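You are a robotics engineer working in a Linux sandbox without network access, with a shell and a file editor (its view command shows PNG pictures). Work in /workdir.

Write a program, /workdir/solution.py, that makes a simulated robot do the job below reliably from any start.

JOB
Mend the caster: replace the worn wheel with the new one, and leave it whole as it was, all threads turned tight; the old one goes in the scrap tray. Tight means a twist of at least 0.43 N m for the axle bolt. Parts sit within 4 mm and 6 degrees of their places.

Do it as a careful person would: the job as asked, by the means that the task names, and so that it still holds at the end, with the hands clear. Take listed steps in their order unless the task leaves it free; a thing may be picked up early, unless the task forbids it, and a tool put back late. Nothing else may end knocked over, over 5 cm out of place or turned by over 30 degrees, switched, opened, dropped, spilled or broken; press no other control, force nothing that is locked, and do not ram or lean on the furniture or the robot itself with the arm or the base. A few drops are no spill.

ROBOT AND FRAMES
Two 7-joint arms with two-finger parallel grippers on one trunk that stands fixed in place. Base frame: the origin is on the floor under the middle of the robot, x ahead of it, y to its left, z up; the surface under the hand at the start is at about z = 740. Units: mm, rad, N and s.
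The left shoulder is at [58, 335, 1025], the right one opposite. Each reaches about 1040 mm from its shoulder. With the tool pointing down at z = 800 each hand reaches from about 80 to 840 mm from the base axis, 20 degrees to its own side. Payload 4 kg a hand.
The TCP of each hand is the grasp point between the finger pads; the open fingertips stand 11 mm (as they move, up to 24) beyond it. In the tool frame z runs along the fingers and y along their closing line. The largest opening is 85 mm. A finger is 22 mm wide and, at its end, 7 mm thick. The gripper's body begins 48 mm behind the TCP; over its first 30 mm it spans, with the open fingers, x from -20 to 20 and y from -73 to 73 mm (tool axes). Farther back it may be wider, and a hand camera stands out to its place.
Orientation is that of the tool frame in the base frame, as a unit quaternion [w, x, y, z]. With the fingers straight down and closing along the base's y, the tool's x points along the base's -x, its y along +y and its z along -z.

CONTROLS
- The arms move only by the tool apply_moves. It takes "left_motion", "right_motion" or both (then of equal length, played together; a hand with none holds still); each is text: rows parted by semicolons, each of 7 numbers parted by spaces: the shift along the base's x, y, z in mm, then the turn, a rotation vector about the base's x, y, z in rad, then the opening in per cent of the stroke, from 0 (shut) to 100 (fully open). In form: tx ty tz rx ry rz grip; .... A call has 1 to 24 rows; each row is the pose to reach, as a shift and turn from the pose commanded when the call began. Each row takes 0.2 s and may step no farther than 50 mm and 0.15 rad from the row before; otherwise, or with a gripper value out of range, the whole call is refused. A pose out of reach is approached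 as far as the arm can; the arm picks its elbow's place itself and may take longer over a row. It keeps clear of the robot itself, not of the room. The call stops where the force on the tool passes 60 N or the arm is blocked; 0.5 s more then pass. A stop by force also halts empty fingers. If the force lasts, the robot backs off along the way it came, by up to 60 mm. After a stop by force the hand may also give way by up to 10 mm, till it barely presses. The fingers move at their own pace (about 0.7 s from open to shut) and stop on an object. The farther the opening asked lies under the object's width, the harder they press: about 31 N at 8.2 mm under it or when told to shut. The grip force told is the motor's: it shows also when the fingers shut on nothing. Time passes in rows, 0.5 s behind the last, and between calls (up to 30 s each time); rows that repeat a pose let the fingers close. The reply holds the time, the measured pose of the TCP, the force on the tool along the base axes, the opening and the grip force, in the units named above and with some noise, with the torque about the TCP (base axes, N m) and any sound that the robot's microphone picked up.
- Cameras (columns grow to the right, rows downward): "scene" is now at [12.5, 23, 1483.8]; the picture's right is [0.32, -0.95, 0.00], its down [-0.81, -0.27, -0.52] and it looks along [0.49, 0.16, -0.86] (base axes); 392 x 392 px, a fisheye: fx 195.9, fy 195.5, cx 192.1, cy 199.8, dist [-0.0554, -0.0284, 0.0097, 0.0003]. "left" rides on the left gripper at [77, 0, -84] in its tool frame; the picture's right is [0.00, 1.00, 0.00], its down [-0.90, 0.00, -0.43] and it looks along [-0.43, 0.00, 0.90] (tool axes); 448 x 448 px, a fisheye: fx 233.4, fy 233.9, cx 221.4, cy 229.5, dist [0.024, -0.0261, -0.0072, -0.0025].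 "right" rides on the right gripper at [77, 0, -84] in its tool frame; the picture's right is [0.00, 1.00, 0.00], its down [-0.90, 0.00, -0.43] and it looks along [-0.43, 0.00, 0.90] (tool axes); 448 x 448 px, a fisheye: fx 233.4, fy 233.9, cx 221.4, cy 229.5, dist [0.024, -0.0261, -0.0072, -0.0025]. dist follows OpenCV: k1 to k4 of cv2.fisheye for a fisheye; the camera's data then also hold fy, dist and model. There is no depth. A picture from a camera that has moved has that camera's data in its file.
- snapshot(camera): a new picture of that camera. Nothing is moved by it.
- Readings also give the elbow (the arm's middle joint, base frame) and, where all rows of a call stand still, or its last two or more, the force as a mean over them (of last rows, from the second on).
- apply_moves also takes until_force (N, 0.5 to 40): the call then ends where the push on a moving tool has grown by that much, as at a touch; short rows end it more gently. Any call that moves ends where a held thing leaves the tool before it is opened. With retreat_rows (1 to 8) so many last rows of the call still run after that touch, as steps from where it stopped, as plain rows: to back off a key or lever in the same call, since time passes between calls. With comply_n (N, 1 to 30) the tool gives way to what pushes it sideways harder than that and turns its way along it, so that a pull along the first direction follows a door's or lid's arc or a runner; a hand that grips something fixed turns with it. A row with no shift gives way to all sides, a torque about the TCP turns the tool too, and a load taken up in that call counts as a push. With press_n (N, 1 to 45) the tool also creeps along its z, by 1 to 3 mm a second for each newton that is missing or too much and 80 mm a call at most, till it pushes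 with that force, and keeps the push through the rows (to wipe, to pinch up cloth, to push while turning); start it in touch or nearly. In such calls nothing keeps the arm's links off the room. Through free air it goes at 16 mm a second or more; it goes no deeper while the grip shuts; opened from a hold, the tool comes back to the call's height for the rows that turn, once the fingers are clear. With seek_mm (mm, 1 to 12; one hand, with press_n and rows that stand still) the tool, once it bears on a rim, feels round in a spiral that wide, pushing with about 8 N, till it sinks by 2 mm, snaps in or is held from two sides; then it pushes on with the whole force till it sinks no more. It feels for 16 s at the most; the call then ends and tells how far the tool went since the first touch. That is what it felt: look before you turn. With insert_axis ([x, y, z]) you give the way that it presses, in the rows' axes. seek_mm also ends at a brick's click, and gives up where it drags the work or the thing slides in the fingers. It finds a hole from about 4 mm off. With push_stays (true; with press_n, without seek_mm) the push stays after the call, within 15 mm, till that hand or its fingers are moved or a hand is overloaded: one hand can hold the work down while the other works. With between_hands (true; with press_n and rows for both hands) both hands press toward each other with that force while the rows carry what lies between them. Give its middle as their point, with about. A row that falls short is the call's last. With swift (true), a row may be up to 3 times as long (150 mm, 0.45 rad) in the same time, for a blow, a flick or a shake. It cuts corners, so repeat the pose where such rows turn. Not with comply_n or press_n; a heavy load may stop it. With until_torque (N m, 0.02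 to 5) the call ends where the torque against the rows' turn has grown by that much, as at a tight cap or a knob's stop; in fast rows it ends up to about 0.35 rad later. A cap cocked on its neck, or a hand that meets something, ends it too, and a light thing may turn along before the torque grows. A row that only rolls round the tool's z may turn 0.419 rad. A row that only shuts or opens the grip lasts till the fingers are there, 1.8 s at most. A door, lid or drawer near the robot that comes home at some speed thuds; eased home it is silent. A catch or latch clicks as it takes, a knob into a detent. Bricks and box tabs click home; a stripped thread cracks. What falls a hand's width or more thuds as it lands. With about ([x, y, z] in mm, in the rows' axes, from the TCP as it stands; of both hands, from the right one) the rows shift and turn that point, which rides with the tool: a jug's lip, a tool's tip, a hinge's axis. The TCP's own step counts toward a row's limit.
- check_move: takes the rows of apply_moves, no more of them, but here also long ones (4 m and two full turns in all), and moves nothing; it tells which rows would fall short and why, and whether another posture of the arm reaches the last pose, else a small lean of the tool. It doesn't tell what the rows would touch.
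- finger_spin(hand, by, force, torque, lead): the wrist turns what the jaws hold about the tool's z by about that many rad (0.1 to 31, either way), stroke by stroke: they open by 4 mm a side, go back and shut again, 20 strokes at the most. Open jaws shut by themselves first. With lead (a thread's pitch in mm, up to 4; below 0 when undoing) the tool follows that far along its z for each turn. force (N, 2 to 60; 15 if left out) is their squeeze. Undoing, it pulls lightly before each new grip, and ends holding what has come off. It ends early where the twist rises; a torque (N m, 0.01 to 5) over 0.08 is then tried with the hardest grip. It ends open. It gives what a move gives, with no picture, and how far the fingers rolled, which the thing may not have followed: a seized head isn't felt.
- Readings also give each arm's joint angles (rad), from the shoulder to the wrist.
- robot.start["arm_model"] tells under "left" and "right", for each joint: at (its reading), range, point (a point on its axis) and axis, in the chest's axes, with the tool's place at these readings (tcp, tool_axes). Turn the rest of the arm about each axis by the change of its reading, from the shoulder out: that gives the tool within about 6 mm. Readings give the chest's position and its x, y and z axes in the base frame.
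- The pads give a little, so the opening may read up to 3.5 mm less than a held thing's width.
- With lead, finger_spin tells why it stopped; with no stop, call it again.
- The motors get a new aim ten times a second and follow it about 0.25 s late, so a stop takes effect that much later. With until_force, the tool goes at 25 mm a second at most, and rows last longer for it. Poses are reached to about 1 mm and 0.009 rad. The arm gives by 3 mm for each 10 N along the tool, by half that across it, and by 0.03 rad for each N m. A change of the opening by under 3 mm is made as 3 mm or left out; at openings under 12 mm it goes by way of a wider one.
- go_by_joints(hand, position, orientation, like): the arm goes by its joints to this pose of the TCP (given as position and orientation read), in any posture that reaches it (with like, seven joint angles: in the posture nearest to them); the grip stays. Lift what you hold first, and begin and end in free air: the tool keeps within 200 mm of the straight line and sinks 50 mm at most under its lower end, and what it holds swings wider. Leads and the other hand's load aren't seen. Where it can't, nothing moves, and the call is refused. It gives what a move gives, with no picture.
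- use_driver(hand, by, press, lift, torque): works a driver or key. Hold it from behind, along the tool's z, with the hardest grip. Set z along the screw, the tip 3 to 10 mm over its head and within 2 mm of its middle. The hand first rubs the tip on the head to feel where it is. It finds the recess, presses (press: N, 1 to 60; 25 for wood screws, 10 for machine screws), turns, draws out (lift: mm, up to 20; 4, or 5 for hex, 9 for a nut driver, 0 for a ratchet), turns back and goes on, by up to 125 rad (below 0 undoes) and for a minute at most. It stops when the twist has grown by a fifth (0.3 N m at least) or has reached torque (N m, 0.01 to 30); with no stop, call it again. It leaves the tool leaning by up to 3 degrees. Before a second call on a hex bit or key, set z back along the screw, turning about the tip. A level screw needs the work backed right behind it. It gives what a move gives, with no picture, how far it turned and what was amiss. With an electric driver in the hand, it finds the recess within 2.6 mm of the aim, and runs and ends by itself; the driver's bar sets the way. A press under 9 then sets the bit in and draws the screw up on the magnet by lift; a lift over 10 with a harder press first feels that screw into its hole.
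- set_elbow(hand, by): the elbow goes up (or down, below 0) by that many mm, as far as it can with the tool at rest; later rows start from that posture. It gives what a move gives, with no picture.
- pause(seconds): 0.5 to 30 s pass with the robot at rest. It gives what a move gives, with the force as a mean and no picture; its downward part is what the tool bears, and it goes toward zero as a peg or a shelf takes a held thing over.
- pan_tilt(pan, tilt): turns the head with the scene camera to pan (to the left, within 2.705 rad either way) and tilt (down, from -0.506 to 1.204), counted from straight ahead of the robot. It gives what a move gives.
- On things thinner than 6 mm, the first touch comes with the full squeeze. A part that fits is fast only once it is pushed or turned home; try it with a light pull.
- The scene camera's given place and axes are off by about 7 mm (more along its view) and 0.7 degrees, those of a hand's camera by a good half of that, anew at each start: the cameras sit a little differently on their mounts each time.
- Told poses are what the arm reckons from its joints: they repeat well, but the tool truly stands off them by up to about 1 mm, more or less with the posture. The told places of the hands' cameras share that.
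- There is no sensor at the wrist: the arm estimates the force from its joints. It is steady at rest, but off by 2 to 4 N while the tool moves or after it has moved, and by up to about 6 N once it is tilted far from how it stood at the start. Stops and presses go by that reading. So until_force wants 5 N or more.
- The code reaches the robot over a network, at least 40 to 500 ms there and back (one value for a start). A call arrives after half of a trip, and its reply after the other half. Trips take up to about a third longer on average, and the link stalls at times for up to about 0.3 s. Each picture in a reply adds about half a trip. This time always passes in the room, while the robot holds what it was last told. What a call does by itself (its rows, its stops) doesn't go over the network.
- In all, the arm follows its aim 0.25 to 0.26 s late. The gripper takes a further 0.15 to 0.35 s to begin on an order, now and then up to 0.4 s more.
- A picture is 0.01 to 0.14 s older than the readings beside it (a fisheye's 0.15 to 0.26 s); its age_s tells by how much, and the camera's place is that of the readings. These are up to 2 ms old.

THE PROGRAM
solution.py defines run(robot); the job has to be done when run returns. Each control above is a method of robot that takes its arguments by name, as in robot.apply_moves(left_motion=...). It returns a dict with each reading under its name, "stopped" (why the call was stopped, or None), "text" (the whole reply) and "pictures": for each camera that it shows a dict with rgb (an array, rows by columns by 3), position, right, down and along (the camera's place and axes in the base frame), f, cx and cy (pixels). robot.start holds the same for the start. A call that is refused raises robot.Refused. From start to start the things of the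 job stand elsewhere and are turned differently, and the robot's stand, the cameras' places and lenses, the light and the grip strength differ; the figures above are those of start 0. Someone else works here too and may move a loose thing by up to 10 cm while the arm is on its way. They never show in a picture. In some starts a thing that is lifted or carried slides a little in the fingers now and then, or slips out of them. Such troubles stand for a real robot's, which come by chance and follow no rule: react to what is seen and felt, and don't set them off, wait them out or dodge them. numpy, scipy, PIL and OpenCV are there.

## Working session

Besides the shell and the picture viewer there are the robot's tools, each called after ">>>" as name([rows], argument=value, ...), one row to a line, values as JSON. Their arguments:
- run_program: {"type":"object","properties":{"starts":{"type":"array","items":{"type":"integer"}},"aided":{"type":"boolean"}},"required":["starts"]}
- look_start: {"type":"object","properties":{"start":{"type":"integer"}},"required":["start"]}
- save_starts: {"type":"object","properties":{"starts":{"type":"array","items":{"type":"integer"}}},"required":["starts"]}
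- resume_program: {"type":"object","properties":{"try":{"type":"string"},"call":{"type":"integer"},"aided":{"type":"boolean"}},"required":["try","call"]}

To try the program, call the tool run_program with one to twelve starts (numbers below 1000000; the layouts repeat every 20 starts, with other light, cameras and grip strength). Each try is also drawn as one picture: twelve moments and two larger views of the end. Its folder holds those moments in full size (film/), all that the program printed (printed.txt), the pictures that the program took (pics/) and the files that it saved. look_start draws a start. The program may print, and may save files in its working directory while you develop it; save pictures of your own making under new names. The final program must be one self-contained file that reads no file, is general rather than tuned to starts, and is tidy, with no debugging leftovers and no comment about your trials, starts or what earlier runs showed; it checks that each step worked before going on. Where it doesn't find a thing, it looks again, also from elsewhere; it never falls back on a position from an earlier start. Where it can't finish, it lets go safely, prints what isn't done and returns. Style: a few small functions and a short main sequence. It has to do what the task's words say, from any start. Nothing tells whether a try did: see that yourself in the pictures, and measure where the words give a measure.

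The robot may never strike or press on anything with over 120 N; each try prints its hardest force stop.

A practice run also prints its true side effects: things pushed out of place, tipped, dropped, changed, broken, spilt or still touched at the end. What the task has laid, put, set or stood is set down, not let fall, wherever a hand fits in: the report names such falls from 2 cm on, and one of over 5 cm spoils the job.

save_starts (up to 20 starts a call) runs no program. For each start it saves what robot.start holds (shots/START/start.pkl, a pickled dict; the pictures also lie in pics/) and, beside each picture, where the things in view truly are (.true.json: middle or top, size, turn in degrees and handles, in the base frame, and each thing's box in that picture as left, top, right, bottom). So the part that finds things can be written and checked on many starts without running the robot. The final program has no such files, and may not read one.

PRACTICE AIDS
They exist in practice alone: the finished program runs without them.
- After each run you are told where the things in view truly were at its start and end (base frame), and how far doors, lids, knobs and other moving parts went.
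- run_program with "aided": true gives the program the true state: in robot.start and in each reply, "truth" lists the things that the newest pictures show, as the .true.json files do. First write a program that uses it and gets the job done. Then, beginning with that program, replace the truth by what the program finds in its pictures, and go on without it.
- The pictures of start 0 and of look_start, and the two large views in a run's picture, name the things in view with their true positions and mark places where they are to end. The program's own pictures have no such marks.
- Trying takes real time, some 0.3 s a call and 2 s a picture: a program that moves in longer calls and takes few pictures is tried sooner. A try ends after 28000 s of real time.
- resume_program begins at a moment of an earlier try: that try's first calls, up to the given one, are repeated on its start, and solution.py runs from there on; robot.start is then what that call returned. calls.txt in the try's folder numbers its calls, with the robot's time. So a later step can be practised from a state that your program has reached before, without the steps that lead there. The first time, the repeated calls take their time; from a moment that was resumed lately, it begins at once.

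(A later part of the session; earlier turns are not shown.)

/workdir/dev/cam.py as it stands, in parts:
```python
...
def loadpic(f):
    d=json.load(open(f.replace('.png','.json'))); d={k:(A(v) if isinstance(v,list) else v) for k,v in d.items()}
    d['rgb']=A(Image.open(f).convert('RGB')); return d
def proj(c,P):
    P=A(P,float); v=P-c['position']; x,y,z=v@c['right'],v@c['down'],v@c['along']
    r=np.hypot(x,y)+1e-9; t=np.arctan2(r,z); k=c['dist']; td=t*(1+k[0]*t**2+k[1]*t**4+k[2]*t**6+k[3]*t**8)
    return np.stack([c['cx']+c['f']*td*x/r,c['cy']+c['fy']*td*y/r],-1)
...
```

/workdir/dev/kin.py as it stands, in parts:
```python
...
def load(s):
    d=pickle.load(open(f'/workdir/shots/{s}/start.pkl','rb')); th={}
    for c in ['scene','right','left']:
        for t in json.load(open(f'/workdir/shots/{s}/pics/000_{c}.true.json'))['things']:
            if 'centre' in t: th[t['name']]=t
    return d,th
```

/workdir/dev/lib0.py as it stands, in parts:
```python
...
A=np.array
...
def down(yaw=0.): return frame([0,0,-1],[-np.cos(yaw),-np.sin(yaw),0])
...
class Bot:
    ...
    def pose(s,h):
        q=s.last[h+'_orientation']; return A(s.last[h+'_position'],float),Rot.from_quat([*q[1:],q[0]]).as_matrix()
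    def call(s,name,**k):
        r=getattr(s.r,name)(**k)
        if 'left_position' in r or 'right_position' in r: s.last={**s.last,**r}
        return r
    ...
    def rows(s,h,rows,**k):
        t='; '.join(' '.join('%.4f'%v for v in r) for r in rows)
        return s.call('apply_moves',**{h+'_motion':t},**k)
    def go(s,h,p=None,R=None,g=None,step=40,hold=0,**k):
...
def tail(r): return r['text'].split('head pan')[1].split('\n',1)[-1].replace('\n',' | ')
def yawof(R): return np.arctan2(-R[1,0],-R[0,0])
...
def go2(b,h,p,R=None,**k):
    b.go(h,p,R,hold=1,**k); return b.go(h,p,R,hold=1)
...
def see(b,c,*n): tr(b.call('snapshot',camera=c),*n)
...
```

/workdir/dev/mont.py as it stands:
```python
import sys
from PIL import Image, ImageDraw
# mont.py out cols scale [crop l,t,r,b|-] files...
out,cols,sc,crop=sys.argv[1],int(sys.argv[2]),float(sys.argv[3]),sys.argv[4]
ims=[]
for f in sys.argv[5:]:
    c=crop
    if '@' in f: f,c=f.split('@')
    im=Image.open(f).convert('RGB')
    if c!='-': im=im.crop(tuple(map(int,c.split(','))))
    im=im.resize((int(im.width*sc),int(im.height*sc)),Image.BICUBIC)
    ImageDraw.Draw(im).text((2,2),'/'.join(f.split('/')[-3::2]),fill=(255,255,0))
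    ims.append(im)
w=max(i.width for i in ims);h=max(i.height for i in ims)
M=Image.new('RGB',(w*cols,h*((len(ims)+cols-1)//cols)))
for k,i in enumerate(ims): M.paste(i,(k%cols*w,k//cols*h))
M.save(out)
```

```bash
cd /workdir && cut -c1-130 runs/025_start0/printed.txt | head -12
```

```text
   truth hex key [466.0, -82.0, 749.0] yaw -96.0 tilt 90 [740.0, 758.0]
   truth hex key [466.0, -82.0, 749.0] yaw -96.0 tilt 90 [740.0, 758.0]
   truth axle bolt [436.0, 83.0, 832.0] yaw -42.0 tilt 0 [797.0, 867.0]
   truth hex key [466.0, -82.0, 749.0] yaw -96.0 tilt 90 [740.0, 758.0]
grip t 508.1 [435.7  82.9 970.7] yaw -68.5 F [-1.3, -3.8, 1.9] T [0.5, -0.09, -0.04] gap 0.0 q7 0.588 
turn t 511.4 [436.1  83.1 970.9] yaw 111.3 F [-1.3, 0.4, 0.1] T [-0.13, -0.21, 0.1] gap 0.0 q7 -1.794 
   truth hex key [466.0, -82.0, 749.0] yaw -96.0 tilt 90 [740.0, 758.0]
grip t 519.3 [435.3  83.  968.9] yaw -68.7 F [-1.5, -2.2, 0.7] T [0.24, -0.25, -0.09] gap 0.0 q7 0.665 
turn t 523.5 [435.2  82.7 969.2] yaw 111.3 F [0.1, -0.8, -0.1] T [0.12, 0.02, 0.05] gap 0.0 q7 -1.778 
   truth hex key [466.0, -82.0, 749.0] yaw -96.0 tilt 90 [740.0, 758.0]
grip t 531.2 [435.2  82.9 968.8] yaw -68.6 F [-0.9, -1.8, -1.3] T [0.24, -0.01, 0.0] gap 0.0 q7 0.656 
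turn t 534.5 [435.3  82.6 967.8] yaw 111.1 F [-1.3, -1.0, -0.7] T [0.14, -0.17, -0.07] gap 0.0 q7 -1.702 
```

```bash
cd /workdir; grep -h RES runs/013_start*/printed.txt | cut -c1-420; cat > dev/e4.py <<'EOF'
def run(robot):
    b=Bot(robot); h='right'
    b.go(h,[520,-330,1050],down(-1.2),g=100)
    get=lambda:[t for t in b.call('snapshot',camera=h)['truth'] if t['name']=='hex key']
    t=get()[0]; k=A(t['centre']); R=down(np.radians(t['yaw']-90))
    b.go(h,[k[0],k[1],950],R); go2(b,h,[k[0],k[1],890],R); go2(b,h,[k[0],k[1],836],R,step=10); b.go(h,g=0)
    b.go(h,[k[0],k[1],960],step=20); out=[]; old=A([0,0,32.])
    for i in range(24):
        r=b.go(h,[[420,-50,1010],[500,-350,1000]][i%2],down([-1.2,-2.2][i%2]))
        p,R=b.pose(h); t=get()
        if r['stopped']: out.append(f"{i} STOP {r['stopped'][:90]}")
        if not t or b.last['right_finger_gap']<5: out.append(f'{i} lost {t and (t[0]["centre"],t[0]["tilt"])}'); break
        o=R.T@(A(t[0]['centre'])-p)
        if np.linalg.norm(o-old)>1.8: out.append(f"{i} t={b.last['clock']} {o.round()} tilt {t[0]['tilt']}"); old=o
    print('RES',b.last['right_finger_force'],'; '.join(out))
EOF
cat dev/lib0.py dev/e4.py > solution.py
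```

```text
RES 31.1 4 t=22.4 [ 1. -1. 43.] tilt 0 f 30.3; 6 t=28.5 [ 0.  0. 44.] tilt 0 f 30.6
RES 41.8 4 t=26.2 [-0. -1. 48.] tilt 1 f 42.0; 13 t=53.3 [-0.  1. 54.] tilt 1 f 41.8
RES 35.3 
RES 42.2 3 t=22.8 [-1.  0. 48.] tilt 0 f 41.4
RES 33.6 
RES 36.8 
RES 41.3 8 t=38.3 [ 1. -0. 43.] tilt 0 f 40.9
RES 36.8 
```

>>> run_program(starts=[0,1,20,40], aided=true)

```text
start 0: the program ran to its end; ended at 40 s after 29 calls; force stops 0; side effects: none; picture: runs/026_start0/film.png
truly, at the start (base frame, mm): caster holder middle [491.0, 82.0, 799.0], turned -90.0 degrees; new wheel middle [459.0, -175.0, 809.0], turned -93.0 degrees; thread guard middle [436.0, 83.0, 834.0], turned -90.0 degrees; bolt cover middle [436.0, 83.0, 863.0], turned -90.0 degrees; worn wheel middle [436.0, 83.0, 826.0], turned -90.0 degrees; scrap tray top [460.0, 330.0, 744.0], turned -90.0 degrees; scrap tray middle [460.0, 330.0, 760.0], turned -90.0 degrees; wheel stand middle [459.0, -175.0, 770.0], turned -93.0 degrees; hex key middle [517.0, -359.0, 804.0], turned -65.0 degrees
truly, at the end (base frame, mm): caster holder middle [491.0, 82.0, 799.0], turned -90.0 degrees; new wheel middle [459.0, -175.0, 809.0], turned -93.0 degrees; thread guard middle [436.0, 83.0, 834.0], turned -90.0 degrees; bolt cover middle [436.0, 83.0, 863.0], turned -90.0 degrees; worn wheel middle [436.0, 83.0, 826.0], turned -90.0 degrees; scrap tray top [460.0, 330.0, 744.0], turned -90.0 degrees; tool block middle [530.0, -341.0, 765.0], turned -65.0 degrees; wheel stand middle [459.0, -175.0, 770.0], turned -93.0 degrees; scrap tray middle [460.0, 330.0, 760.0], turned -90.0 degrees; hex key middle [382.0, 176.0, 749.0], turned 124.0 degrees
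RES 25.1 0 t=18.3 [-0. -0. 40.] tilt 0; 8 STOP stopped in row 8 (right hand): the held thing left the tool; the commanded pose is now the; 8 t=37.2 [199.  31. 227.] tilt 108; 9 lost ([382.0, 176.0, 749.0], 90)

start 1: the program ran to its end; ended at 94 s after 57 calls; force stops 0; side effects: caster key is still touched; picture: runs/026_start1/film.png
truly, at the start (base frame, mm): caster holder middle [416.0, 11.0, 799.0], turned -92.0 degrees; new wheel middle [485.0, -185.0, 809.0], turned -89.0 degrees; thread guard middle [361.0, 13.0, 834.0], turned -92.0 degrees; bolt cover middle [361.0, 13.0, 863.0], turned -92.0 degrees; worn wheel middle [361.0, 13.0, 826.0], turned -92.0 degrees; scrap tray top [460.0, 280.0, 744.0], turned -90.0 degrees; scrap tray middle [460.0, 280.0, 760.0], turned -90.0 degrees; hex key middle [474.0, -333.0, 804.0], turned -114.0 degrees; wheel stand middle [485.0, -185.0, 770.0], turned -89.0 degrees; tool block middle [496.0, -332.0, 765.0], turned -114.0 degrees; leaflet middle [719.0, -10.0, 873.0], turned -73.0 degrees
truly, at the end (base frame, mm): caster holder middle [416.0, 11.0, 799.0], turned -92.0 degrees; new wheel middle [485.0, -185.0, 809.0], turned -89.0 degrees; thread guard middle [361.0, 13.0, 834.0], turned -92.0 degrees; bolt cover middle [361.0, 13.0, 863.0], turned -92.0 degrees; worn wheel middle [361.0, 13.0, 826.0], turned -92.0 degrees; scrap tray top [460.0, 280.0, 744.0], turned -90.0 degrees; hex key middle [500.0, -351.0, 957.0], turned -36.0 degrees; tool block middle [496.0, -332.0, 765.0], turned -114.0 degrees; scrap tray middle [460.0, 280.0, 760.0], turned -90.0 degrees; wheel stand middle [485.0, -185.0, 770.0], turned -89.0 degrees; leaflet middle [719.0, -10.0, 873.0],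 turned -73.0 degrees
RES 41.9 0 t=20.4 [-1. -1. 35.] tilt 0; 2 t=27.0 [-0.  1. 34.] tilt 0; 4 t=32.2 [ 0. -2. 34.] tilt 0; 7 t=42.2 [-1. -0. 33.] tilt 0; 20 t=85.2 [-1. -0. 39.] tilt 0; 23 t=93.9 [-0. -1. 43.] tilt 0

start 20: the program ran to its end; ended at 81 s after 57 calls; force stops 0; side effects: caster key is still touched; picture: runs/026_start20/film.png
truly, at the start (base frame, mm): caster holder middle [491.0, 83.0, 799.0], turned -90.0 degrees; new wheel middle [459.0, -175.0, 809.0], turned -93.0 degrees; thread guard middle [436.0, 83.0, 834.0], turned -90.0 degrees; bolt cover middle [436.0, 83.0, 863.0], turned -90.0 degrees; worn wheel middle [436.0, 83.0, 826.0], turned -90.0 degrees; scrap tray top [460.0, 330.0, 744.0], turned -90.0 degrees; scrap tray middle [460.0, 330.0, 760.0], turned -90.0 degrees; wheel stand middle [459.0, -175.0, 770.0], turned -93.0 degrees; hex key middle [517.0, -358.0, 804.0], turned -65.0 degrees; tool block middle [531.0, -341.0, 765.0], turned -65.0 degrees; leaflet middle [759.0, 27.0, 873.0], turned -98.0 degrees
truly, at the end (base frame, mm): caster holder middle [491.0, 83.0, 799.0], turned -90.0 degrees; new wheel middle [459.0, -175.0, 809.0], turned -93.0 degrees; thread guard middle [436.0, 83.0, 834.0], turned -90.0 degrees; bolt cover middle [436.0, 83.0, 863.0], turned -90.0 degrees; worn wheel middle [436.0, 83.0, 826.0], turned -90.0 degrees; scrap tray top [460.0, 330.0, 744.0], turned -90.0 degrees; hex key middle [499.0, -350.0, 955.0], turned -36.0 degrees; tool block middle [531.0, -341.0, 765.0], turned -65.0 degrees; wheel stand middle [459.0, -175.0, 770.0], turned -93.0 degrees; scrap tray middle [460.0, 330.0, 760.0], turned -90.0 degrees
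RES 42.0 0 t=17.5 [-1. -0. 42.] tilt 0; 13 t=51.6 [-1. -0. 45.] tilt 0

start 40: the program ran to its end; ended at 95 s after 57 calls; force stops 0; side effects: caster key is still touched; picture: runs/026_start40/film.png
truly, at the start (base frame, mm): caster holder middle [491.0, 82.0, 799.0], turned -90.0 degrees; new wheel middle [459.0, -175.0, 809.0], turned -93.0 degrees; thread guard middle [436.0, 83.0, 834.0], turned -90.0 degrees; bolt cover middle [436.0, 83.0, 863.0], turned -90.0 degrees; worn wheel middle [436.0, 83.0, 826.0], turned -90.0 degrees; scrap tray top [460.0, 330.0, 744.0], turned -90.0 degrees; scrap tray middle [460.0, 330.0, 760.0], turned -90.0 degrees; hex key middle [517.0, -359.0, 804.0], turned -65.0 degrees; wheel stand middle [459.0, -175.0, 770.0], turned -93.0 degrees; tool block middle [531.0, -341.0, 765.0], turned -65.0 degrees; leaflet middle [759.0, 26.0, 873.0], turned -98.0 degrees
truly, at the end (base frame, mm): caster holder middle [491.0, 82.0, 799.0], turned -90.0 degrees; new wheel middle [459.0, -175.0, 809.0], turned -93.0 degrees; thread guard middle [436.0, 83.0, 834.0], turned -90.0 degrees; bolt cover middle [436.0, 83.0, 863.0], turned -90.0 degrees; worn wheel middle [436.0, 83.0, 826.0], turned -90.0 degrees; scrap tray top [460.0, 330.0, 744.0], turned -90.0 degrees; hex key middle [500.0, -350.0, 968.0], turned -36.0 degrees; tool block middle [530.0, -341.0, 765.0], turned -66.0 degrees; wheel stand middle [459.0, -175.0, 770.0], turned -93.0 degrees; scrap tray middle [460.0, 330.0, 760.0], turned -90.0 degrees; leaflet middle [759.0, 26.0, 873.0], turned -98.0 degrees
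RES 40.8 2 t=25.3 [-2.  0. 33.] tilt 1; 15 t=68.4 [-1. -1. 32.] tilt 1
```

```bash
cd /workdir && cat > dev/e6.py <<'EOF'
def roll(b,h,a,step,hold=0,**k):
    n=int(np.ceil(abs(a)/step)); return b.rows(h,[[0,0,0,0,0,a*min(i,n)/n,b.grip[h]] for i in range(1,n+1+hold)],**k)
def sh(b,tag):
    l=b.last; p,R=b.pose('right'); print(tag,'t',l['clock'],p,'yaw %.1f'%np.degrees(yawof(R)),'Fz',l['right_contact_force'][2],'Tz',l['right_ft_torque'][2],'gap',l['right_finger_gap'],(l['stopped'] or '')[30:70], l.get('sound',''))
def run(robot):
    b=Bot(robot); h='right'; R=down(-np.pi)
    b.go(h,[420,-55,1000],R,g=50); ax=get(b,h,'bolt cover')*[1,1,0]
    go2(b,h,ax+[0,0,910],R); go2(b,h,ax+[0,0,880],R,step=10); b.go(h,g=0); b.go(h,ax+[0,0,900],step=4)
    c=A([540,-190,0]); b.go(h,c+[0,0,900]); b.go(h,c+[0,0,775]); b.go(h,c+[0,0,760],step=4,until_force=5); sh(b,'park'); b.go(h,g=50); b.go(h,c+[0,0,960])
    t=[t for t in b.call('snapshot',camera=h)['truth'] if t['name']=='hex key'][0]; k=A(t['centre'])*[1,1,0]; Rk=down(np.radians(t['yaw']))
    b.go(h,k+[0,0,920],Rk); go2(b,h,k+[0,0,847],Rk,step=20); b.go(h,g=0); b.go(h,k+[0,0,930],step=20); b.go(h,k+[0,0,990]); b.go(h,ax+[0,0,990],R); go2(b,h,ax+[0,0,967],R)
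    b.go(h,ax+[0,0,945],step=3,until_force=5); sh(b,'touch')
    roll(b,h,2.4,0.2,press_n=6); sh(b,'undo'); 
    roll(b,h,-4,0.2,press_n=6,until_torque=0.25); sh(b,'snug'); print(tail(b.last)[-150:])
    for i in range(9):
        roll(b,h,-0.03,0.015,hold=2); sh(b,'tight')
        if abs(b.last['right_ft_torque'][2])>0.85: break
    see(b,h,'holder'); roll(b,h,0.05,0.03,hold=1); sh(b,'relax')
    b.go(h,b.pose(h)[0]+[0,0,30],step=8); b.go(h,k+[0,0,990],Rk); go2(b,h,k+[0,0,897],Rk); b.go(h,k+[0,0,840],step=4,until_force=5); sh(b,'key in'); b.go(h,g=50); b.go(h,k+[0,0,960]); see(b,h,'hex key')
    b.go(h,c+[0,0,900],R); go2(b,h,c+[0,0,766],R,step=20); b.go(h,g=0); b.go(h,c+[0,0,910]); go2(b,h,ax+[0.7,0,893],R)
    for f in (5,10,20):
        b.go(h,ax+[0.7,0,870],step=2,until_force=f); sh(b,'cover'); print(tail(b.last)[-60:]); see(b,h,'cover')
    b.go(h,g=50); b.go(h,ax+[0,0,960]); see(b,h,'cover','holder')
EOF
cat dev/lib0.py dev/e6.py > solution.py
```

```text
(no output)
```

>>> run_program(starts=[2], aided=true)

```text
start 2: the program ran to its end; ended at 83 s after 53 calls; force stops 0; side effects: caster key block was pushed out of place; picture: runs/027_start2/film.png
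truly, at the start (base frame, mm): caster holder middle [478.0, -44.0, 799.0], turned -78.0 degrees; new wheel middle [470.0, -224.0, 809.0], turned -114.0 degrees; thread guard middle [424.0, -55.0, 834.0], turned -78.0 degrees; bolt cover middle [424.0, -55.0, 863.0], turned -78.0 degrees; worn wheel middle [424.0, -55.0, 826.0], turned -78.0 degrees; scrap tray top [510.0, 230.0, 744.0], turned -90.0 degrees; wheel stand middle [470.0, -224.0, 770.0], turned -114.0 degrees; scrap tray middle [510.0, 230.0, 760.0], turned -90.0 degrees; hex key middle [603.0, -390.0, 804.0], turned -87.0 degrees
truly, at the end (base frame, mm): caster holder middle [594.0, -394.0, 807.0], turned -32.0 degrees; new wheel middle [635.0, -502.0, 809.0], turned -88.0 degrees; thread guard middle [564.0, -438.0, 845.0], turned -31.0 degrees; bolt cover middle [727.0, -350.0, 749.0], turned 46.0 degrees; worn wheel middle [564.0, -439.0, 837.0], turned -31.0 degrees; scrap tray top [510.0, 230.0, 744.0], turned -90.0 degrees; leaflet middle [746.0, 1.0, 873.0], turned -88.0 degrees; scrap tray middle [510.0, 230.0, 760.0], turned -90.0 degrees; hex key middle [563.0, -418.0, 868.0], turned -72.0 degrees
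park t 18.5 [ 540.6 -190.1  766.6] yaw 179.8 Fz -0.6 Tz 0.13 gap 24.4  the force on the tool changed by as muc 
touch t 39.5 [424.4 -54.7 961.3] yaw 180.0 Fz -1.4 Tz 0.12 gap 17.6  the force on the tool changed by as muc 
undo t 43.8 [425.5 -54.5 961.2] yaw -42.6 Fz 4.8 Tz 0.11 gap 17.6  
snug t 47.5 [424.3 -55.4 956.1] yaw -145.9 Fz -0.9 Tz 0.41 gap 18.0 : the torque grew by the amount asked; t 
stopped in row 11 (right hand): the torque grew by the amount asked; the commanded pose is now the measured one
tight t 48.9 [424.4 -55.4 956.2] yaw -147.8 Fz 1.0 Tz 0.89 gap 18.0  
   truth caster holder [478.0, -44.0, 799.0] yaw -78.0 tilt 0 [740.0, 858.0]
relax t 50.2 [424.4 -55.1 956.2] yaw -145.8 Fz 0.1 Tz 0.27 gap 18.0  
key in t 58.2 [ 606.  -393.1  894.2] yaw -86.5 Fz -2.0 Tz -0.05 gap 34.8  the force on the tool changed by as muc 
   truth hex key [563.0, -418.0, 868.0] yaw -72.0 tilt 85 [853.0, 884.0]
cover t 77.5 [425.  -55.  870.1] yaw -179.9 Fz -1.6 Tz -0.09 gap 0.0  
stops so far: 1
   truth bolt cover [727.0, -350.0, 749.0] yaw 46.0 tilt 0 [740.0, 758.0]
cover t 78.5 [424.8 -55.  870.1] yaw -179.9 Fz -1.4 Tz -0.09 gap 0.0  
stops so far: 1
   truth bolt cover [727.0, -350.0, 749.0] yaw 46.0 tilt 0 [740.0, 758.0]
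cover t 79.4 [424.8 -55.  870.1] yaw -179.9 Fz -1.5 Tz -0.09 gap 0.0  
stops so far: 1
   truth bolt cover [727.0, -350.0, 749.0] yaw 46.0 tilt 0 [740.0, 758.0]
   truth caster holder [594.0, -394.0, 807.0] yaw -32.0 tilt 4 [740.0, 874.0]
   truth bolt cover [727.0, -350.0, 749.0] yaw 46.0 tilt 0 [740.0, 758.0]
```

```bash
cd /workdir && cut -c1-170 runs/027_start2/printed.txt | head -12
```

```text
park t 18.5 [ 540.6 -190.1  766.6] yaw 179.8 Fz -0.6 Tz 0.13 gap 24.4  the force on the tool changed by as muc 
touch t 39.5 [424.4 -54.7 961.3] yaw 180.0 Fz -1.4 Tz 0.12 gap 17.6  the force on the tool changed by as muc 
undo t 43.8 [425.5 -54.5 961.2] yaw -42.6 Fz 4.8 Tz 0.11 gap 17.6  
snug t 47.5 [424.3 -55.4 956.1] yaw -145.9 Fz -0.9 Tz 0.41 gap 18.0 : the torque grew by the amount asked; t 
stopped in row 11 (right hand): the torque grew by the amount asked; the commanded pose is now the measured one
tight t 48.9 [424.4 -55.4 956.2] yaw -147.8 Fz 1.0 Tz 0.89 gap 18.0  
   truth caster holder [478.0, -44.0, 799.0] yaw -78.0 tilt 0 [740.0, 858.0]
relax t 50.2 [424.4 -55.1 956.2] yaw -145.8 Fz 0.1 Tz 0.27 gap 18.0  
key in t 58.2 [ 606.  -393.1  894.2] yaw -86.5 Fz -2.0 Tz -0.05 gap 34.8  the force on the tool changed by as muc 
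   truth hex key [563.0, -418.0, 868.0] yaw -72.0 tilt 85 [853.0, 884.0]
cover t 77.5 [425.  -55.  870.1] yaw -179.9 Fz -1.6 Tz -0.09 gap 0.0  
stops so far: 1
```

```bash
cd /workdir && ls runs/027_start2/film | tr '\n' ' '; sed -n '24,40p' runs/027_start2/calls.txt | tr '\n' ';'; python3 dev/mont.py /tmp/m.png 3 0.7 - $(ls runs/027_start2/film/*.png | sed -n '7p;8p;9p')
```

```text
00_0s.png 01_5s.png 02_15s.png 03_22s.png 04_28s.png 05_33s.png 06_47s.png 07_54s.png 08_60s.png 09_66s.png 10_78s.png 11_83s.png 24 39.5 s apply_moves;25 43.8 s apply_moves;26 47.5 s apply_moves;27 48.9 s apply_moves;28 49.0 s snapshot;29 50.2 s apply_moves;30 51.6 s apply_moves;31 54.2 s apply_moves;32 56.1 s apply_moves;33 57.3 s apply_moves;34 58.2 s apply_moves;35 60.1 s apply_moves;36 61.1 s apply_moves;37 61.2 s snapshot;38 64.2 s apply_moves;39 66.4 s apply_moves;40 67.4 s apply_moves;
```

View /tmp/m.png

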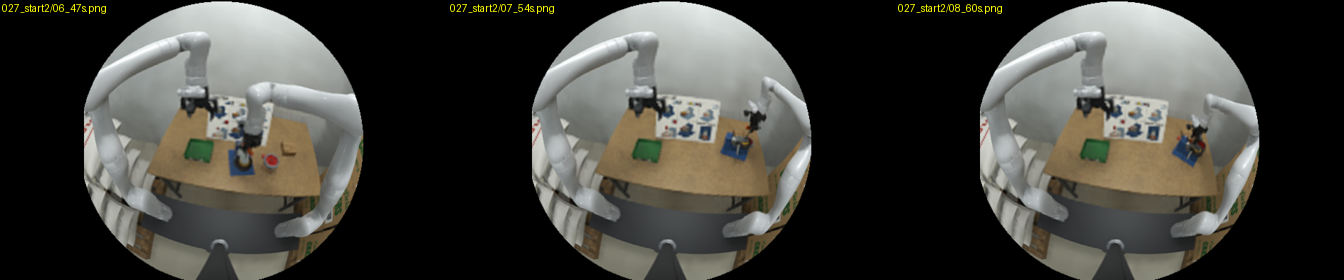

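```bash
cd /workdir && cat > dev/e6.py <<'EOF'
def roll(b,h,a,step,hold=0,**k):
    n=int(np.ceil(abs(a)/step)); return b.rows(h,[[0,0,0,0,0,a*min(i,n)/n,b.grip[h]] for i in range(1,n+1+hold)],**k)
def sh(b,tag):
    l=b.last; p,R=b.pose('right'); print(tag,'t',l['clock'],p,'y%.1f'%np.degrees(yawof(R)),'F',l['right_contact_force'],'Tz',l['right_ft_torque'][2],(l['stopped'] or '')[31:50])
def run(robot):
    b=Bot(robot); b.last=b.call('pause',seconds=0.5); b.grip={'left':100,'right':0}; h='right'; R=down(-np.pi); ax=A([424,-55,0.]); c=A([540,-190,0]); k=A([603,-390,0.]); Rk=down(np.radians(-87))
    for off in ([2,0],[-1,2],[0.4,0.3]):
        b.go(h,b.pose(h)[0]+[0,0,10],step=4,until_force=6); go2(b,h,ax+[*off,965]); b.go(h,ax+[*off,945],step=3,until_force=5); sh(b,'touch')
        b.rows(h,[[0]*7]*3,press_n=6,seek_mm=3); sh(b,'seek')
    roll(b,h,2.4,0.15,press_n=6); sh(b,'undo'); 
    roll(b,h,-3.5,0.15,press_n=6,until_torque=0.2); sh(b,'snug')
    for i in range(12):
        roll(b,h,-0.02,0.02,hold=1); sh(b,'tight')
        if abs(b.last['right_ft_torque'][2])>0.8: break
    for i in range(5): roll(b,h,0.025,0.025,hold=1); sh(b,'relax')
    b.go(h,b.pose(h)[0]+[0,0,12],step=3,until_force=6); sh(b,'out'); see(b,h,'holder','axle bolt')
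    if b.last['stopped']: return
    b.go(h,ax+[0,0,1000]); b.go(h,k+[0,0,1000],Rk); go2(b,h,k+[0,0,895],Rk); b.go(h,k+[0,0,840],step=4,until_force=5); sh(b,'key in')
    if b.pose(h)[0][2]>860: b.rows(h,[[0]*7]*3,press_n=5,seek_mm=3); sh(b,'seek')
    b.go(h,g=50); b.go(h,k+[0,0,960]); see(b,h,'hex key')
    b.go(h,c+[0,0,900],R); go2(b,h,c+[0,0,766],R,step=20); b.go(h,g=0); b.go(h,c+[0,0,910]); go2(b,h,ax+[0.7,0,893],R)
    for f in (5,10,20):
        b.go(h,ax+[0.7,0,870],step=2,until_force=f); sh(b,'cover'); print(tail(b.last)[-40:]); see(b,h,'cover')
    b.go(h,g=50); b.go(h,ax+[0,0,960]); see(b,h,'cover','holder')
EOF
cat dev/lib0.py dev/e6.py > solution.py
```

```text
(no output)
```

>>> resume_program(try="027_start2", call=24, aided=true)

```text
start 2: the program ran to its end; ended at 172 s after 62 calls; force stops 0; side effects: none; picture: runs/028_start2/film.png
truly, at the start (base frame, mm): caster holder middle [478.0, -44.0, 799.0], turned -78.0 degrees; new wheel middle [470.0, -224.0, 809.0], turned -114.0 degrees; thread guard middle [424.0, -55.0, 834.0], turned -78.0 degrees; bolt cover middle [424.0, -55.0, 863.0], turned -78.0 degrees; worn wheel middle [424.0, -55.0, 826.0], turned -78.0 degrees; scrap tray top [510.0, 230.0, 744.0], turned -90.0 degrees; wheel stand middle [470.0, -224.0, 770.0], turned -114.0 degrees; scrap tray middle [510.0, 230.0, 760.0], turned -90.0 degrees; hex key middle [603.0, -390.0, 804.0], turned -87.0 degrees
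truly, at the end (base frame, mm): caster holder middle [478.0, -44.0, 799.0], turned -78.0 degrees; new wheel middle [470.0, -224.0, 809.0], turned -114.0 degrees; thread guard middle [424.0, -55.0, 834.0], turned -78.0 degrees; bolt cover middle [424.0, -55.0, 864.0], turned -86.0 degrees; worn wheel middle [424.0, -55.0, 826.0], turned -78.0 degrees; scrap tray top [510.0, 230.0, 744.0], turned -90.0 degrees; wheel stand middle [470.0, -224.0, 770.0], turned -114.0 degrees; leaflet middle [731.0, 1.0, 873.0], turned -91.0 degrees; scrap tray middle [510.0, 230.0, 760.0], turned -90.0 degrees; hex key middle [603.0, -388.0, 804.0], turned -87.0 degrees; tool block middle [624.0, -379.0, 765.0], turned -87.0 degrees
0, 1.1, -0.9] Tz 0.1  the torque grew by
tight t 114.2 [425.  -53.8 955.8] y-123.2 F [-0.5, 0.6, -1.5] Tz 0.08 
tight t 115.2 [425.  -53.9 955.8] y-124.2 F [-1.1, 0.0, -2.4] Tz 0.05 
tight t 116.2 [425.1 -53.9 955.8] y-125.6 F [-1.2, 0.8, -1.6] Tz 0.02 
tight t 117.4 [425.1 -53.9 955.8] y-126.6 F [-1.3, -0.1, -1.8] Tz 0.04 
tight t 118.4 [425.1 -53.9 955.8] y-127.9 F [-0.8, 0.8, -1.2] Tz 0.01 
tight t 119.4 [425.  -54.1 955.8] y-128.7 F [-0.7, -0.1, -2.1] Tz 0.14 
tight t 120.4 [424.9 -54.2 955.8] y-129.4 F [-0.3, -0.5, -2.5] Tz 0.43 
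tight t 121.4 [424.9 -54.6 955.8] y-130.6 F [-1.6, -2.6, -2.3] Tz 0.49 
tight t 122.4 [425.3 -54.5 955.8] y-131.8 F [0.3, -3.9, -1.1] Tz 0.57 
tight t 123.4 [425.4 -54.3 955.8] y-132.7 F [-0.8, -2.7, -2.1] Tz 0.54 
tight t 124.5 [425.  -54.6 955.8] y-133.8 F [-1.6, -1.5, -2.1] Tz 0.54 
tight t 125.5 [424.8 -54.4 955.8] y-135.0 F [-2.3, -2.5, -0.8] Tz 0.62 
relax t 126.5 [425.1 -54.6 955.8] y-134.5 F [-2.9, -1.0, -0.8] Tz 0.29 
relax t 127.5 [425.  -54.3 955.8] y-133.3 F [-2.0, -1.7, -0.8] Tz 0.06 
relax t 128.5 [424.9 -54.1 955.8] y-131.5 F [-0.8, -0.8, -0.8] Tz 0.03 
relax t 129.5 [425.  -54.2 955.8] y-130.5 F [-2.1, 0.2, 0.0] Tz 0.01 
relax t 130.5 [425.  -54.2 955.8] y-128.6 F [-1.3, 0.5, -1.8] Tz 0.02 
out t 131.9 [425.6 -54.  967.8] y-128.6 F [-0.9, -0.6, -2.4] Tz 0.02 
   truth caster holder [478.0, -44.0, 799.0] yaw -78.0 tilt 0 [740.0, 858.0]
   truth axle bolt [424.0, -55.0, 827.0] yaw -68.0 tilt 0 [792.0, 862.0]
key in t 139.5 [ 603.  -389.8  888.7] y-86.7 F [-1.9, 0.3, -2.2] Tz 0.05 the force on the to
seek t 146.6 [ 604.8 -387.8  846.7] y-86.7 F [0.3, -1.0, -1.2] Tz 0.02 it sank and bears a
   truth hex key [603.0, -388.0, 804.0] yaw -87.0 tilt 3 [747.0, 862.0]
cover t 165.1 [424.8 -54.9 887.5] y-179.8 F [-0.6, 2.0, -0.8] Tz 0.07 the force on the to
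row's line, as far along as the tool got
   truth bolt cover [426.0, -55.0, 871.0] yaw -78.0 tilt 0 [862.0, 880.0]
cover t 166.7 [424.9 -54.8 887.5] y-179.8 F [-0.6, 1.5, -1.0] Tz 0.06 the force on the to
row's line, as far along as the tool got
   truth bolt cover [426.0, -54.0, 871.0] yaw -78.0 tilt 1 [861.0, 880.0]
cover t 169.3 [425.7 -55.5 880.3] y-179.9 F [-0.8, 0.4, -1.1] Tz 0.03 the force on the to
row's line, as far along as the tool got
   truth bolt cover [427.0, -55.0, 866.0] yaw -72.0 tilt 13 [854.0, 879.0]
   truth caster holder [478.0, -44.0, 799.0] yaw -78.0 tilt 0 [740.0, 858.0]
   truth bolt cover [424.0, -55.0, 864.0] yaw -86.0 tilt 0 [855.0, 873.0]
```

```bash
cd /workdir && cut -c1-150 runs/028_start2/printed.txt | head -16
```

```text
touch t 45.2 [425.8 -54.8 960.9] y180.0 F [-0.6, 0.7, -1.2] Tz -0.08 the force on the to
seek t 62.4 [427.2 -54.2 959.7] y178.9 F [-2.4, -2.7, 3.5] Tz 0.0 
touch t 67.0 [423.4 -52.6 961. ] y179.9 F [-0.9, -1.1, -1.4] Tz -0.04 the force on the to
seek t 84.2 [425.7 -55.4 959.6] y179.7 F [0.6, 1.6, 3.5] Tz -0.1 
touch t 88.9 [424.3 -54.4 960.9] y179.7 F [0.0, -0.4, -0.5] Tz -0.13 the force on the to
seek t 106.1 [426.3 -55.6 959.6] y179.2 F [0.2, -2.6, 5.7] Tz -0.08 
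undo t 110.2 [423.4 -53.1 956. ] y-42.5 F [-1.1, -0.3, 4.5] Tz 0.06 
snug t 113.2 [424.9 -53.7 955.8] y-122.1 F [-1.0, 1.1, -0.9] Tz 0.1  the torque grew by
tight t 114.2 [425.  -53.8 955.8] y-123.2 F [-0.5, 0.6, -1.5] Tz 0.08 
tight t 115.2 [425.  -53.9 955.8] y-124.2 F [-1.1, 0.0, -2.4] Tz 0.05 
tight t 116.2 [425.1 -53.9 955.8] y-125.6 F [-1.2, 0.8, -1.6] Tz 0.02 
tight t 117.4 [425.1 -53.9 955.8] y-126.6 F [-1.3, -0.1, -1.8] Tz 0.04 
tight t 118.4 [425.1 -53.9 955.8] y-127.9 F [-0.8, 0.8, -1.2] Tz 0.01 
tight t 119.4 [425.  -54.1 955.8] y-128.7 F [-0.7, -0.1, -2.1] Tz 0.14 
tight t 120.4 [424.9 -54.2 955.8] y-129.4 F [-0.3, -0.5, -2.5] Tz 0.43 
tight t 121.4 [424.9 -54.6 955.8] y-130.6 F [-1.6, -2.6, -2.3] Tz 0.49 
```

```bash
cd /workdir && cat > dev/e6.py <<'EOF'
def run(robot):
    b=Bot(robot); b.last=b.call('pause',seconds=0.5); b.grip={'left':100,'right':0}; h='right'; ax=A([424,-55,0.]); out=[]
    rng=np.random.default_rng(1)
    for off,rad in (([0,0],1.5),([1,0],1.5),([0,-1],1.5),([-1,1],1.5),([0,-2],3),([2,1],3),([-2.5,0],3),([0,3],3),([3,-2],4.5),([0,0],0),([0.7,0],0),([0,0.7],0)):
        b.go(h,b.pose(h)[0]+[0,0,11],step=4,until_force=7); R=down(-np.pi-1+rng.uniform(0,1))
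        if b.last['stopped']: print('stuck'); return
        go2(b,h,ax+[*off,b.pose(h)[0][2]],R); b.go(h,ax+[*off,945],step=3,until_force=5); p0=b.pose(h)[0]; t=b.last['clock']
        n=24; rows=[]
        for i in range(1,n+1):
            r=rad*min(i/19,(n-i)/5); a=i*2*np.pi/7
            rows.append([r*np.cos(a),r*np.sin(a),0,0,0,0.12*i,0])
        b.rows(h,rows,press_n=4); p=b.pose(h)[0]
        print(off,rad,'touch',p0,'sank %.1f'%(p0[2]-p[2]),'dt %.1f'%(b.last['clock']-t),b.last['right_contact_force'],b.last['right_ft_torque'][2])
        b.rows(h,[[0,0,0,0,0,-0.04,0]]*2)
    see(b,h,'holder','hex key')
EOF
cat dev/lib0.py dev/e6.py > solution.py
```

```text
(no output)
```

>>> resume_program(try="027_start2", call=24, aided=true)

```text
start 2: the program ran to its end; ended at 135 s after 74 calls; force stops 0; side effects: caster key is still touched; picture: runs/029_start2/film.png
truly, at the start (base frame, mm): caster holder middle [478.0, -44.0, 799.0], turned -78.0 degrees; new wheel middle [470.0, -224.0, 809.0], turned -114.0 degrees; thread guard middle [424.0, -55.0, 834.0], turned -78.0 degrees; bolt cover middle [424.0, -55.0, 863.0], turned -78.0 degrees; worn wheel middle [424.0, -55.0, 826.0], turned -78.0 degrees; scrap tray top [510.0, 230.0, 744.0], turned -90.0 degrees; wheel stand middle [470.0, -224.0, 770.0], turned -114.0 degrees; scrap tray middle [510.0, 230.0, 760.0], turned -90.0 degrees; hex key middle [603.0, -390.0, 804.0], turned -87.0 degrees
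truly, at the end (base frame, mm): caster holder middle [478.0, -44.0, 799.0], turned -78.0 degrees; new wheel middle [470.0, -224.0, 809.0], turned -114.0 degrees; thread guard middle [424.0, -55.0, 834.0], turned -78.0 degrees; axle bolt middle [424.0, -55.0, 827.0], turned 155.0 degrees; bolt cover middle [541.0, -190.0, 749.0], turned -78.0 degrees; worn wheel middle [424.0, -55.0, 826.0], turned -78.0 degrees; scrap tray top [510.0, 230.0, 744.0], turned -90.0 degrees; hex key middle [423.0, -54.0, 918.0], turned 95.0 degrees; wheel stand middle [470.0, -224.0, 770.0], turned -114.0 degrees; leaflet middle [731.0, 1.0, 873.0], turned -91.0 degrees; scrap tray middle [510.0, 230.0, 760.0], turned -90.0 degrees; tool block middle [623.0, -379.0, 765.0], turned -87.0 degrees
[0, 0] 1.5 touch [423.9 -54.9 961.1] sank 4.5 dt 5.4 [0.1, 0.2, 3.6] 0.05
[1, 0] 1.5 touch [425.  -55.5 960. ] sank 2.8 dt 5.4 [-3.2, -0.9, 2.8] 0.08
[0, -1] 1.5 touch [421.7 -55.5 961.9] sank -0.1 dt 0.8 [-0.8, -0.1, -2.3] -0.03
[-1, 1] 1.5 touch [421.  -55.  961.9] sank -0.2 dt 0.7 [-1.0, 0.3, 1.8] 0.03
[0, -2] 3 touch [420.7 -56.1 962. ] sank -0.1 dt 0.8 [0.8, -1.5, -1.7] 0.05
[2, 1] 3 touch [421.8 -54.9 961.8] sank -0.3 dt 0.8 [1.3, -0.4, -2.6] 0.0
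[-2.5, 0] 3 touch [420.3 -54.9 961.9] sank 0.0 dt 0.8 [0.3, 0.0, -1.9] -0.02
[0, 3] 3 touch [421.2 -53.5 961.9] sank 0.0 dt 0.8 [-1.0, 0.0, -1.3] 0.07
[3, -2] 4.5 touch [423.  -55.9 961.7] sank -0.1 dt 0.8 [0.3, -1.7, -1.4] 0.05
[0, 0] 0 touch [421.8 -54.8 961.7] sank -0.1 dt 0.8 [0.7, -0.3, -1.5] 0.08
[0.7, 0] 0 touch [421.7 -54.9 961.9] sank 0.3 dt 0.8 [1.3, 1.1, -0.5] 0.13
[0, 0.7] 0 touch [421.4 -54.2 961.6] sank -0.2 dt 0.8 [-0.4, -0.8, -1.5] 0.13
   truth caster holder [478.0, -44.0, 799.0] yaw -78.0 tilt 0 [740.0, 858.0]
   truth hex key [423.0, -54.0, 918.0] yaw 95.0 tilt 2 [862.0, 975.0]
```

```bash
cd /workdir && python3 - <<'EOF'
s=open('dev/e6.py').read()
s=s.replace("        go2(b,h,ax+[*off,b.pose(h)[0][2]],R)","        if off!=[0,0] or rad==0: b.rows(h,[[0,0,0,0,0,-0.4*i,0] for i in range(1,8)])\n        go2(b,h,ax+[*off,b.pose(h)[0][2]],R)")
open('dev/e6.py','w').write(s)
EOF
cat dev/lib0.py dev/e6.py > solution.py
```

```text
(no output)
```

>>> resume_program(try="027_start2", call=24, aided=true)

```text
start 2: the program ran to its end; ended at 215 s after 85 calls; force stops 0; side effects: caster key is still touched; picture: runs/030_start2/film.png
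truly, at the start (base frame, mm): caster holder middle [478.0, -44.0, 799.0], turned -78.0 degrees; new wheel middle [470.0, -224.0, 809.0], turned -114.0 degrees; thread guard middle [424.0, -55.0, 834.0], turned -78.0 degrees; bolt cover middle [424.0, -55.0, 863.0], turned -78.0 degrees; worn wheel middle [424.0, -55.0, 826.0], turned -78.0 degrees; scrap tray top [510.0, 230.0, 744.0], turned -90.0 degrees; wheel stand middle [470.0, -224.0, 770.0], turned -114.0 degrees; scrap tray middle [510.0, 230.0, 760.0], turned -90.0 degrees; hex key middle [603.0, -390.0, 804.0], turned -87.0 degrees
truly, at the end (base frame, mm): caster holder middle [478.0, -44.0, 799.0], turned -78.0 degrees; new wheel middle [470.0, -224.0, 809.0], turned -114.0 degrees; thread guard middle [424.0, -55.0, 834.0], turned -78.0 degrees; axle bolt middle [424.0, -55.0, 830.0], turned -34.0 degrees; bolt cover middle [541.0, -190.0, 749.0], turned -78.0 degrees; worn wheel middle [424.0, -55.0, 826.0], turned -78.0 degrees; scrap tray top [510.0, 230.0, 744.0], turned -90.0 degrees; hex key middle [423.0, -53.0, 921.0], turned -44.0 degrees; wheel stand middle [470.0, -224.0, 770.0], turned -114.0 degrees; leaflet middle [731.0, 1.0, 873.0], turned -91.0 degrees; scrap tray middle [510.0, 230.0, 760.0], turned -90.0 degrees; tool block middle [623.0, -379.0, 765.0], turned -87.0 degrees
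[0, 0] 1.5 touch [423.9 -54.9 961.1] sank 4.5 dt 5.4 [0.1, 0.2, 3.6] 0.05
[1, 0] 1.5 touch [424.9 -54.7 961.5] sank 4.3 dt 5.4 [-1.8, -0.9, 1.9] -0.02
[0, -1] 1.5 touch [424.7 -56.5 961.3] sank 3.5 dt 5.4 [-2.3, 0.0, 4.3] 0.08
[-1, 1] 1.5 touch [423.1 -53.9 962.9] sank 4.9 dt 5.4 [0.4, -2.4, 3.8] 0.04
[0, -2] 3 touch [423.7 -56.6 963.3] sank 5.0 dt 5.3 [-0.3, 0.8, 2.8] 0.06
[2, 1] 3 touch [425.3 -53.8 963.2] sank 4.5 dt 5.4 [-3.1, -2.3, 1.9] 0.28
[-2.5, 0] 3 touch [421.9 -54.7 963.7] sank 5.1 dt 5.4 [3.2, 1.3, 0.4] 0.07
[0, 3] 3 touch [423.  -51.8 963.7] sank 0.3 dt 5.5 [-0.1, -1.5, 2.0] 0.04
[3, -2] 4.5 touch [426.8 -57.5 963.8] sank 4.9 dt 5.5 [-3.7, 3.3, 1.9] -0.04
[0, 0] 0 touch [424.4 -55.6 962.7] sank 3.2 dt 5.6 [1.6, -1.3, 4.5] -0.01
[0.7, 0] 0 touch [424.6 -55.  959.8] sank -0.1 dt 5.5 [-3.6, -1.6, 2.5] -0.05
[0, 0.7] 0 touch [423.8 -54.6 965.3] sank 0.3 dt 5.4 [-2.1, -0.1, 4.0] 0.1
   truth caster holder [478.0, -44.0, 799.0] yaw -78.0 tilt 0 [740.0, 858.0]
   truth hex key [423.0, -53.0, 921.0] yaw -44.0 tilt 0 [865.0, 978.0]
```

```bash
cd /workdir && cat > /tmp/c.py <<'EOF'
import sys; sys.path.insert(0,'/workdir/dev')
from kin import load
from cam import *
dirv=lambda a:A([np.cos(a),np.sin(a),0])
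out={}
for s in range(20):
    d,th=load(s); c=loadpic(f'/workdir/shots/{s}/pics/000_right.png'); C=lambda n:A(th[n]['centre'])
    hsv=cv2.cvtColor(c['rgb'].astype(np.float32)/255,cv2.COLOR_RGB2HSV)
    ax=C('worn wheel'); f=dirv(np.radians(th['caster holder']['yaw']+270)); s_=A([-f[1],f[0],0])
    pts={'cover':ax+[0,0,46],'red':C('new wheel')+[-24,0,6],'tray':C('scrap tray')-[0,0,16],'table':(ax+C('new wheel'))/2*[1,1,0]+[70,0,740],'plate':ax*[1,1,0]-f*60+s_*-62+[0,0,748],'guard':ax+f*25+[0,0,22]}
    if 'hex key' in th: pts['key']=C('hex key')+[0,0,54]
    for k,p in pts.items():
        u,v=proj(c,p).round().astype(int)
        if 0<=u<448 and 0<=v<448: h=hsv[v,u]; out.setdefault(k,[]).append('%d/%d/%d'%((h[0]+60)%360-60,h[1]*100,h[2]*100))
for k,v in out.items(): print(k,' '.join(v))
for s in range(20):
    d,th=load(s); print(s,th.get('leaflet',{}).get('centre'),th.get('leaflet',{}).get('size'),end='; ')
EOF
python3 /tmp/c.py; python3 dev/mont.py /tmp/m.png 5 0.6 - shots/{1,3,4,6,7,8,11,13,15,18}/pics/000_right.png
```

```text
cover 2/65/82 0/60/90 4/61/85 4/55/57 2/68/85 0/62/92 1/58/77 2/69/80 0/64/84 1/59/88 2/65/98 14/53/56 2/63/86 3/54/95 1/62/92 2/69/85 1/67/82 1/59/83 1/61/99 2/66/74
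red 3/69/52 1/64/41 1/59/47 0/66/39 1/53/90 -1/53/41 0/45/55 1/68/66 1/69/64 -1/59/41 2/66/68 0/58/60 2/48/64 1/51/78 1/64/66 1/52/71 1/68/35 1/57/42 0/68/86 0/41/60
tray 120/43/44 131/45/65 130/48/58 121/42/56 124/40/61 132/50/61 129/48/50 127/48/52 127/48/55 129/43/57 127/46/59 124/48/55 125/36/46 126/43/62 130/48/58 127/43/50 129/45/51 129/42/42 128/47/74 126/45/52
table 31/43/75 36/31/75 40/32/75 216/46/53 32/36/64 38/28/78 216/51/56 220/20/52 34/36/72 220/38/47 36/33/75 36/39/67 35/39/69 215/47/76 40/33/77 215/51/51 38/36/71 215/49/52 34/37/92 38/34/63
plate 19/11/51 174/4/92 217/34/49 100/3/69 3/67/79 -1/40/97 173/5/65 145/3/70 -19/3/73 200/4/72 100/4/79 97/4/68 78/5/67 128/2/94 44/63/30 143/5/73 2/31/74 155/4/81 46/30/76 128/4/64
guard 39/64/58 45/49/45 47/34/94 53/25/59 40/45/61 50/58/88 40/54/28 44/54/54 43/36/69 35/48/25 41/61/41 39/60/34 42/53/79 43/46/93 47/61/69 48/49/84 47/62/82 78/8/60 47/63/92 46/55/71
key 20/81/96 23/70/92 179/2/38 23/66/75 21/79/94 25/58/95 19/75/76 29/9/16 20/78/87 21/76/97 21/73/98 19/78/86 27/65/99 167/4/41 21/75/85 22/75/92 22/74/88 25/61/100 22/76/86
0 None None; 1 [719.0, -10.0, 873.0] [420.0, 193.0, 265.0]; 2 None None; 3 [872.0, -40.0, 873.0] [420.0, 193.0, 265.0]; 4 [730.0, 14.0, 873.0] [420.0, 193.0, 265.0]; 5 None None; 6 None None; 7 None None; 8 None None; 9 [788.0, -119.0, 873.0] [420.0, 193.0, 265.0]; 10 None None; 11 None None; 12 [746.0, -30.0, 873.0] [420.0, 193.0, 265.0]; 13 [825.0, -60.0, 873.0] [420.0, 193.0, 265.0]; 14 [777.0, 24.0, 873.0] [420.0, 193.0, 265.0]; 15 [778.0, -20.0, 873.0] [420.0, 193.0, 265.0]; 16 [754.0, -103.0, 873.0] [420.0, 193.0, 265.0]; 17 [783.0, 46.0, 873.0] [420.0, 193.0, 265.0]; 18 None None; 19 [661.0, -55.0, 873.0] [420.0, 193.0, 265.0]; 
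```

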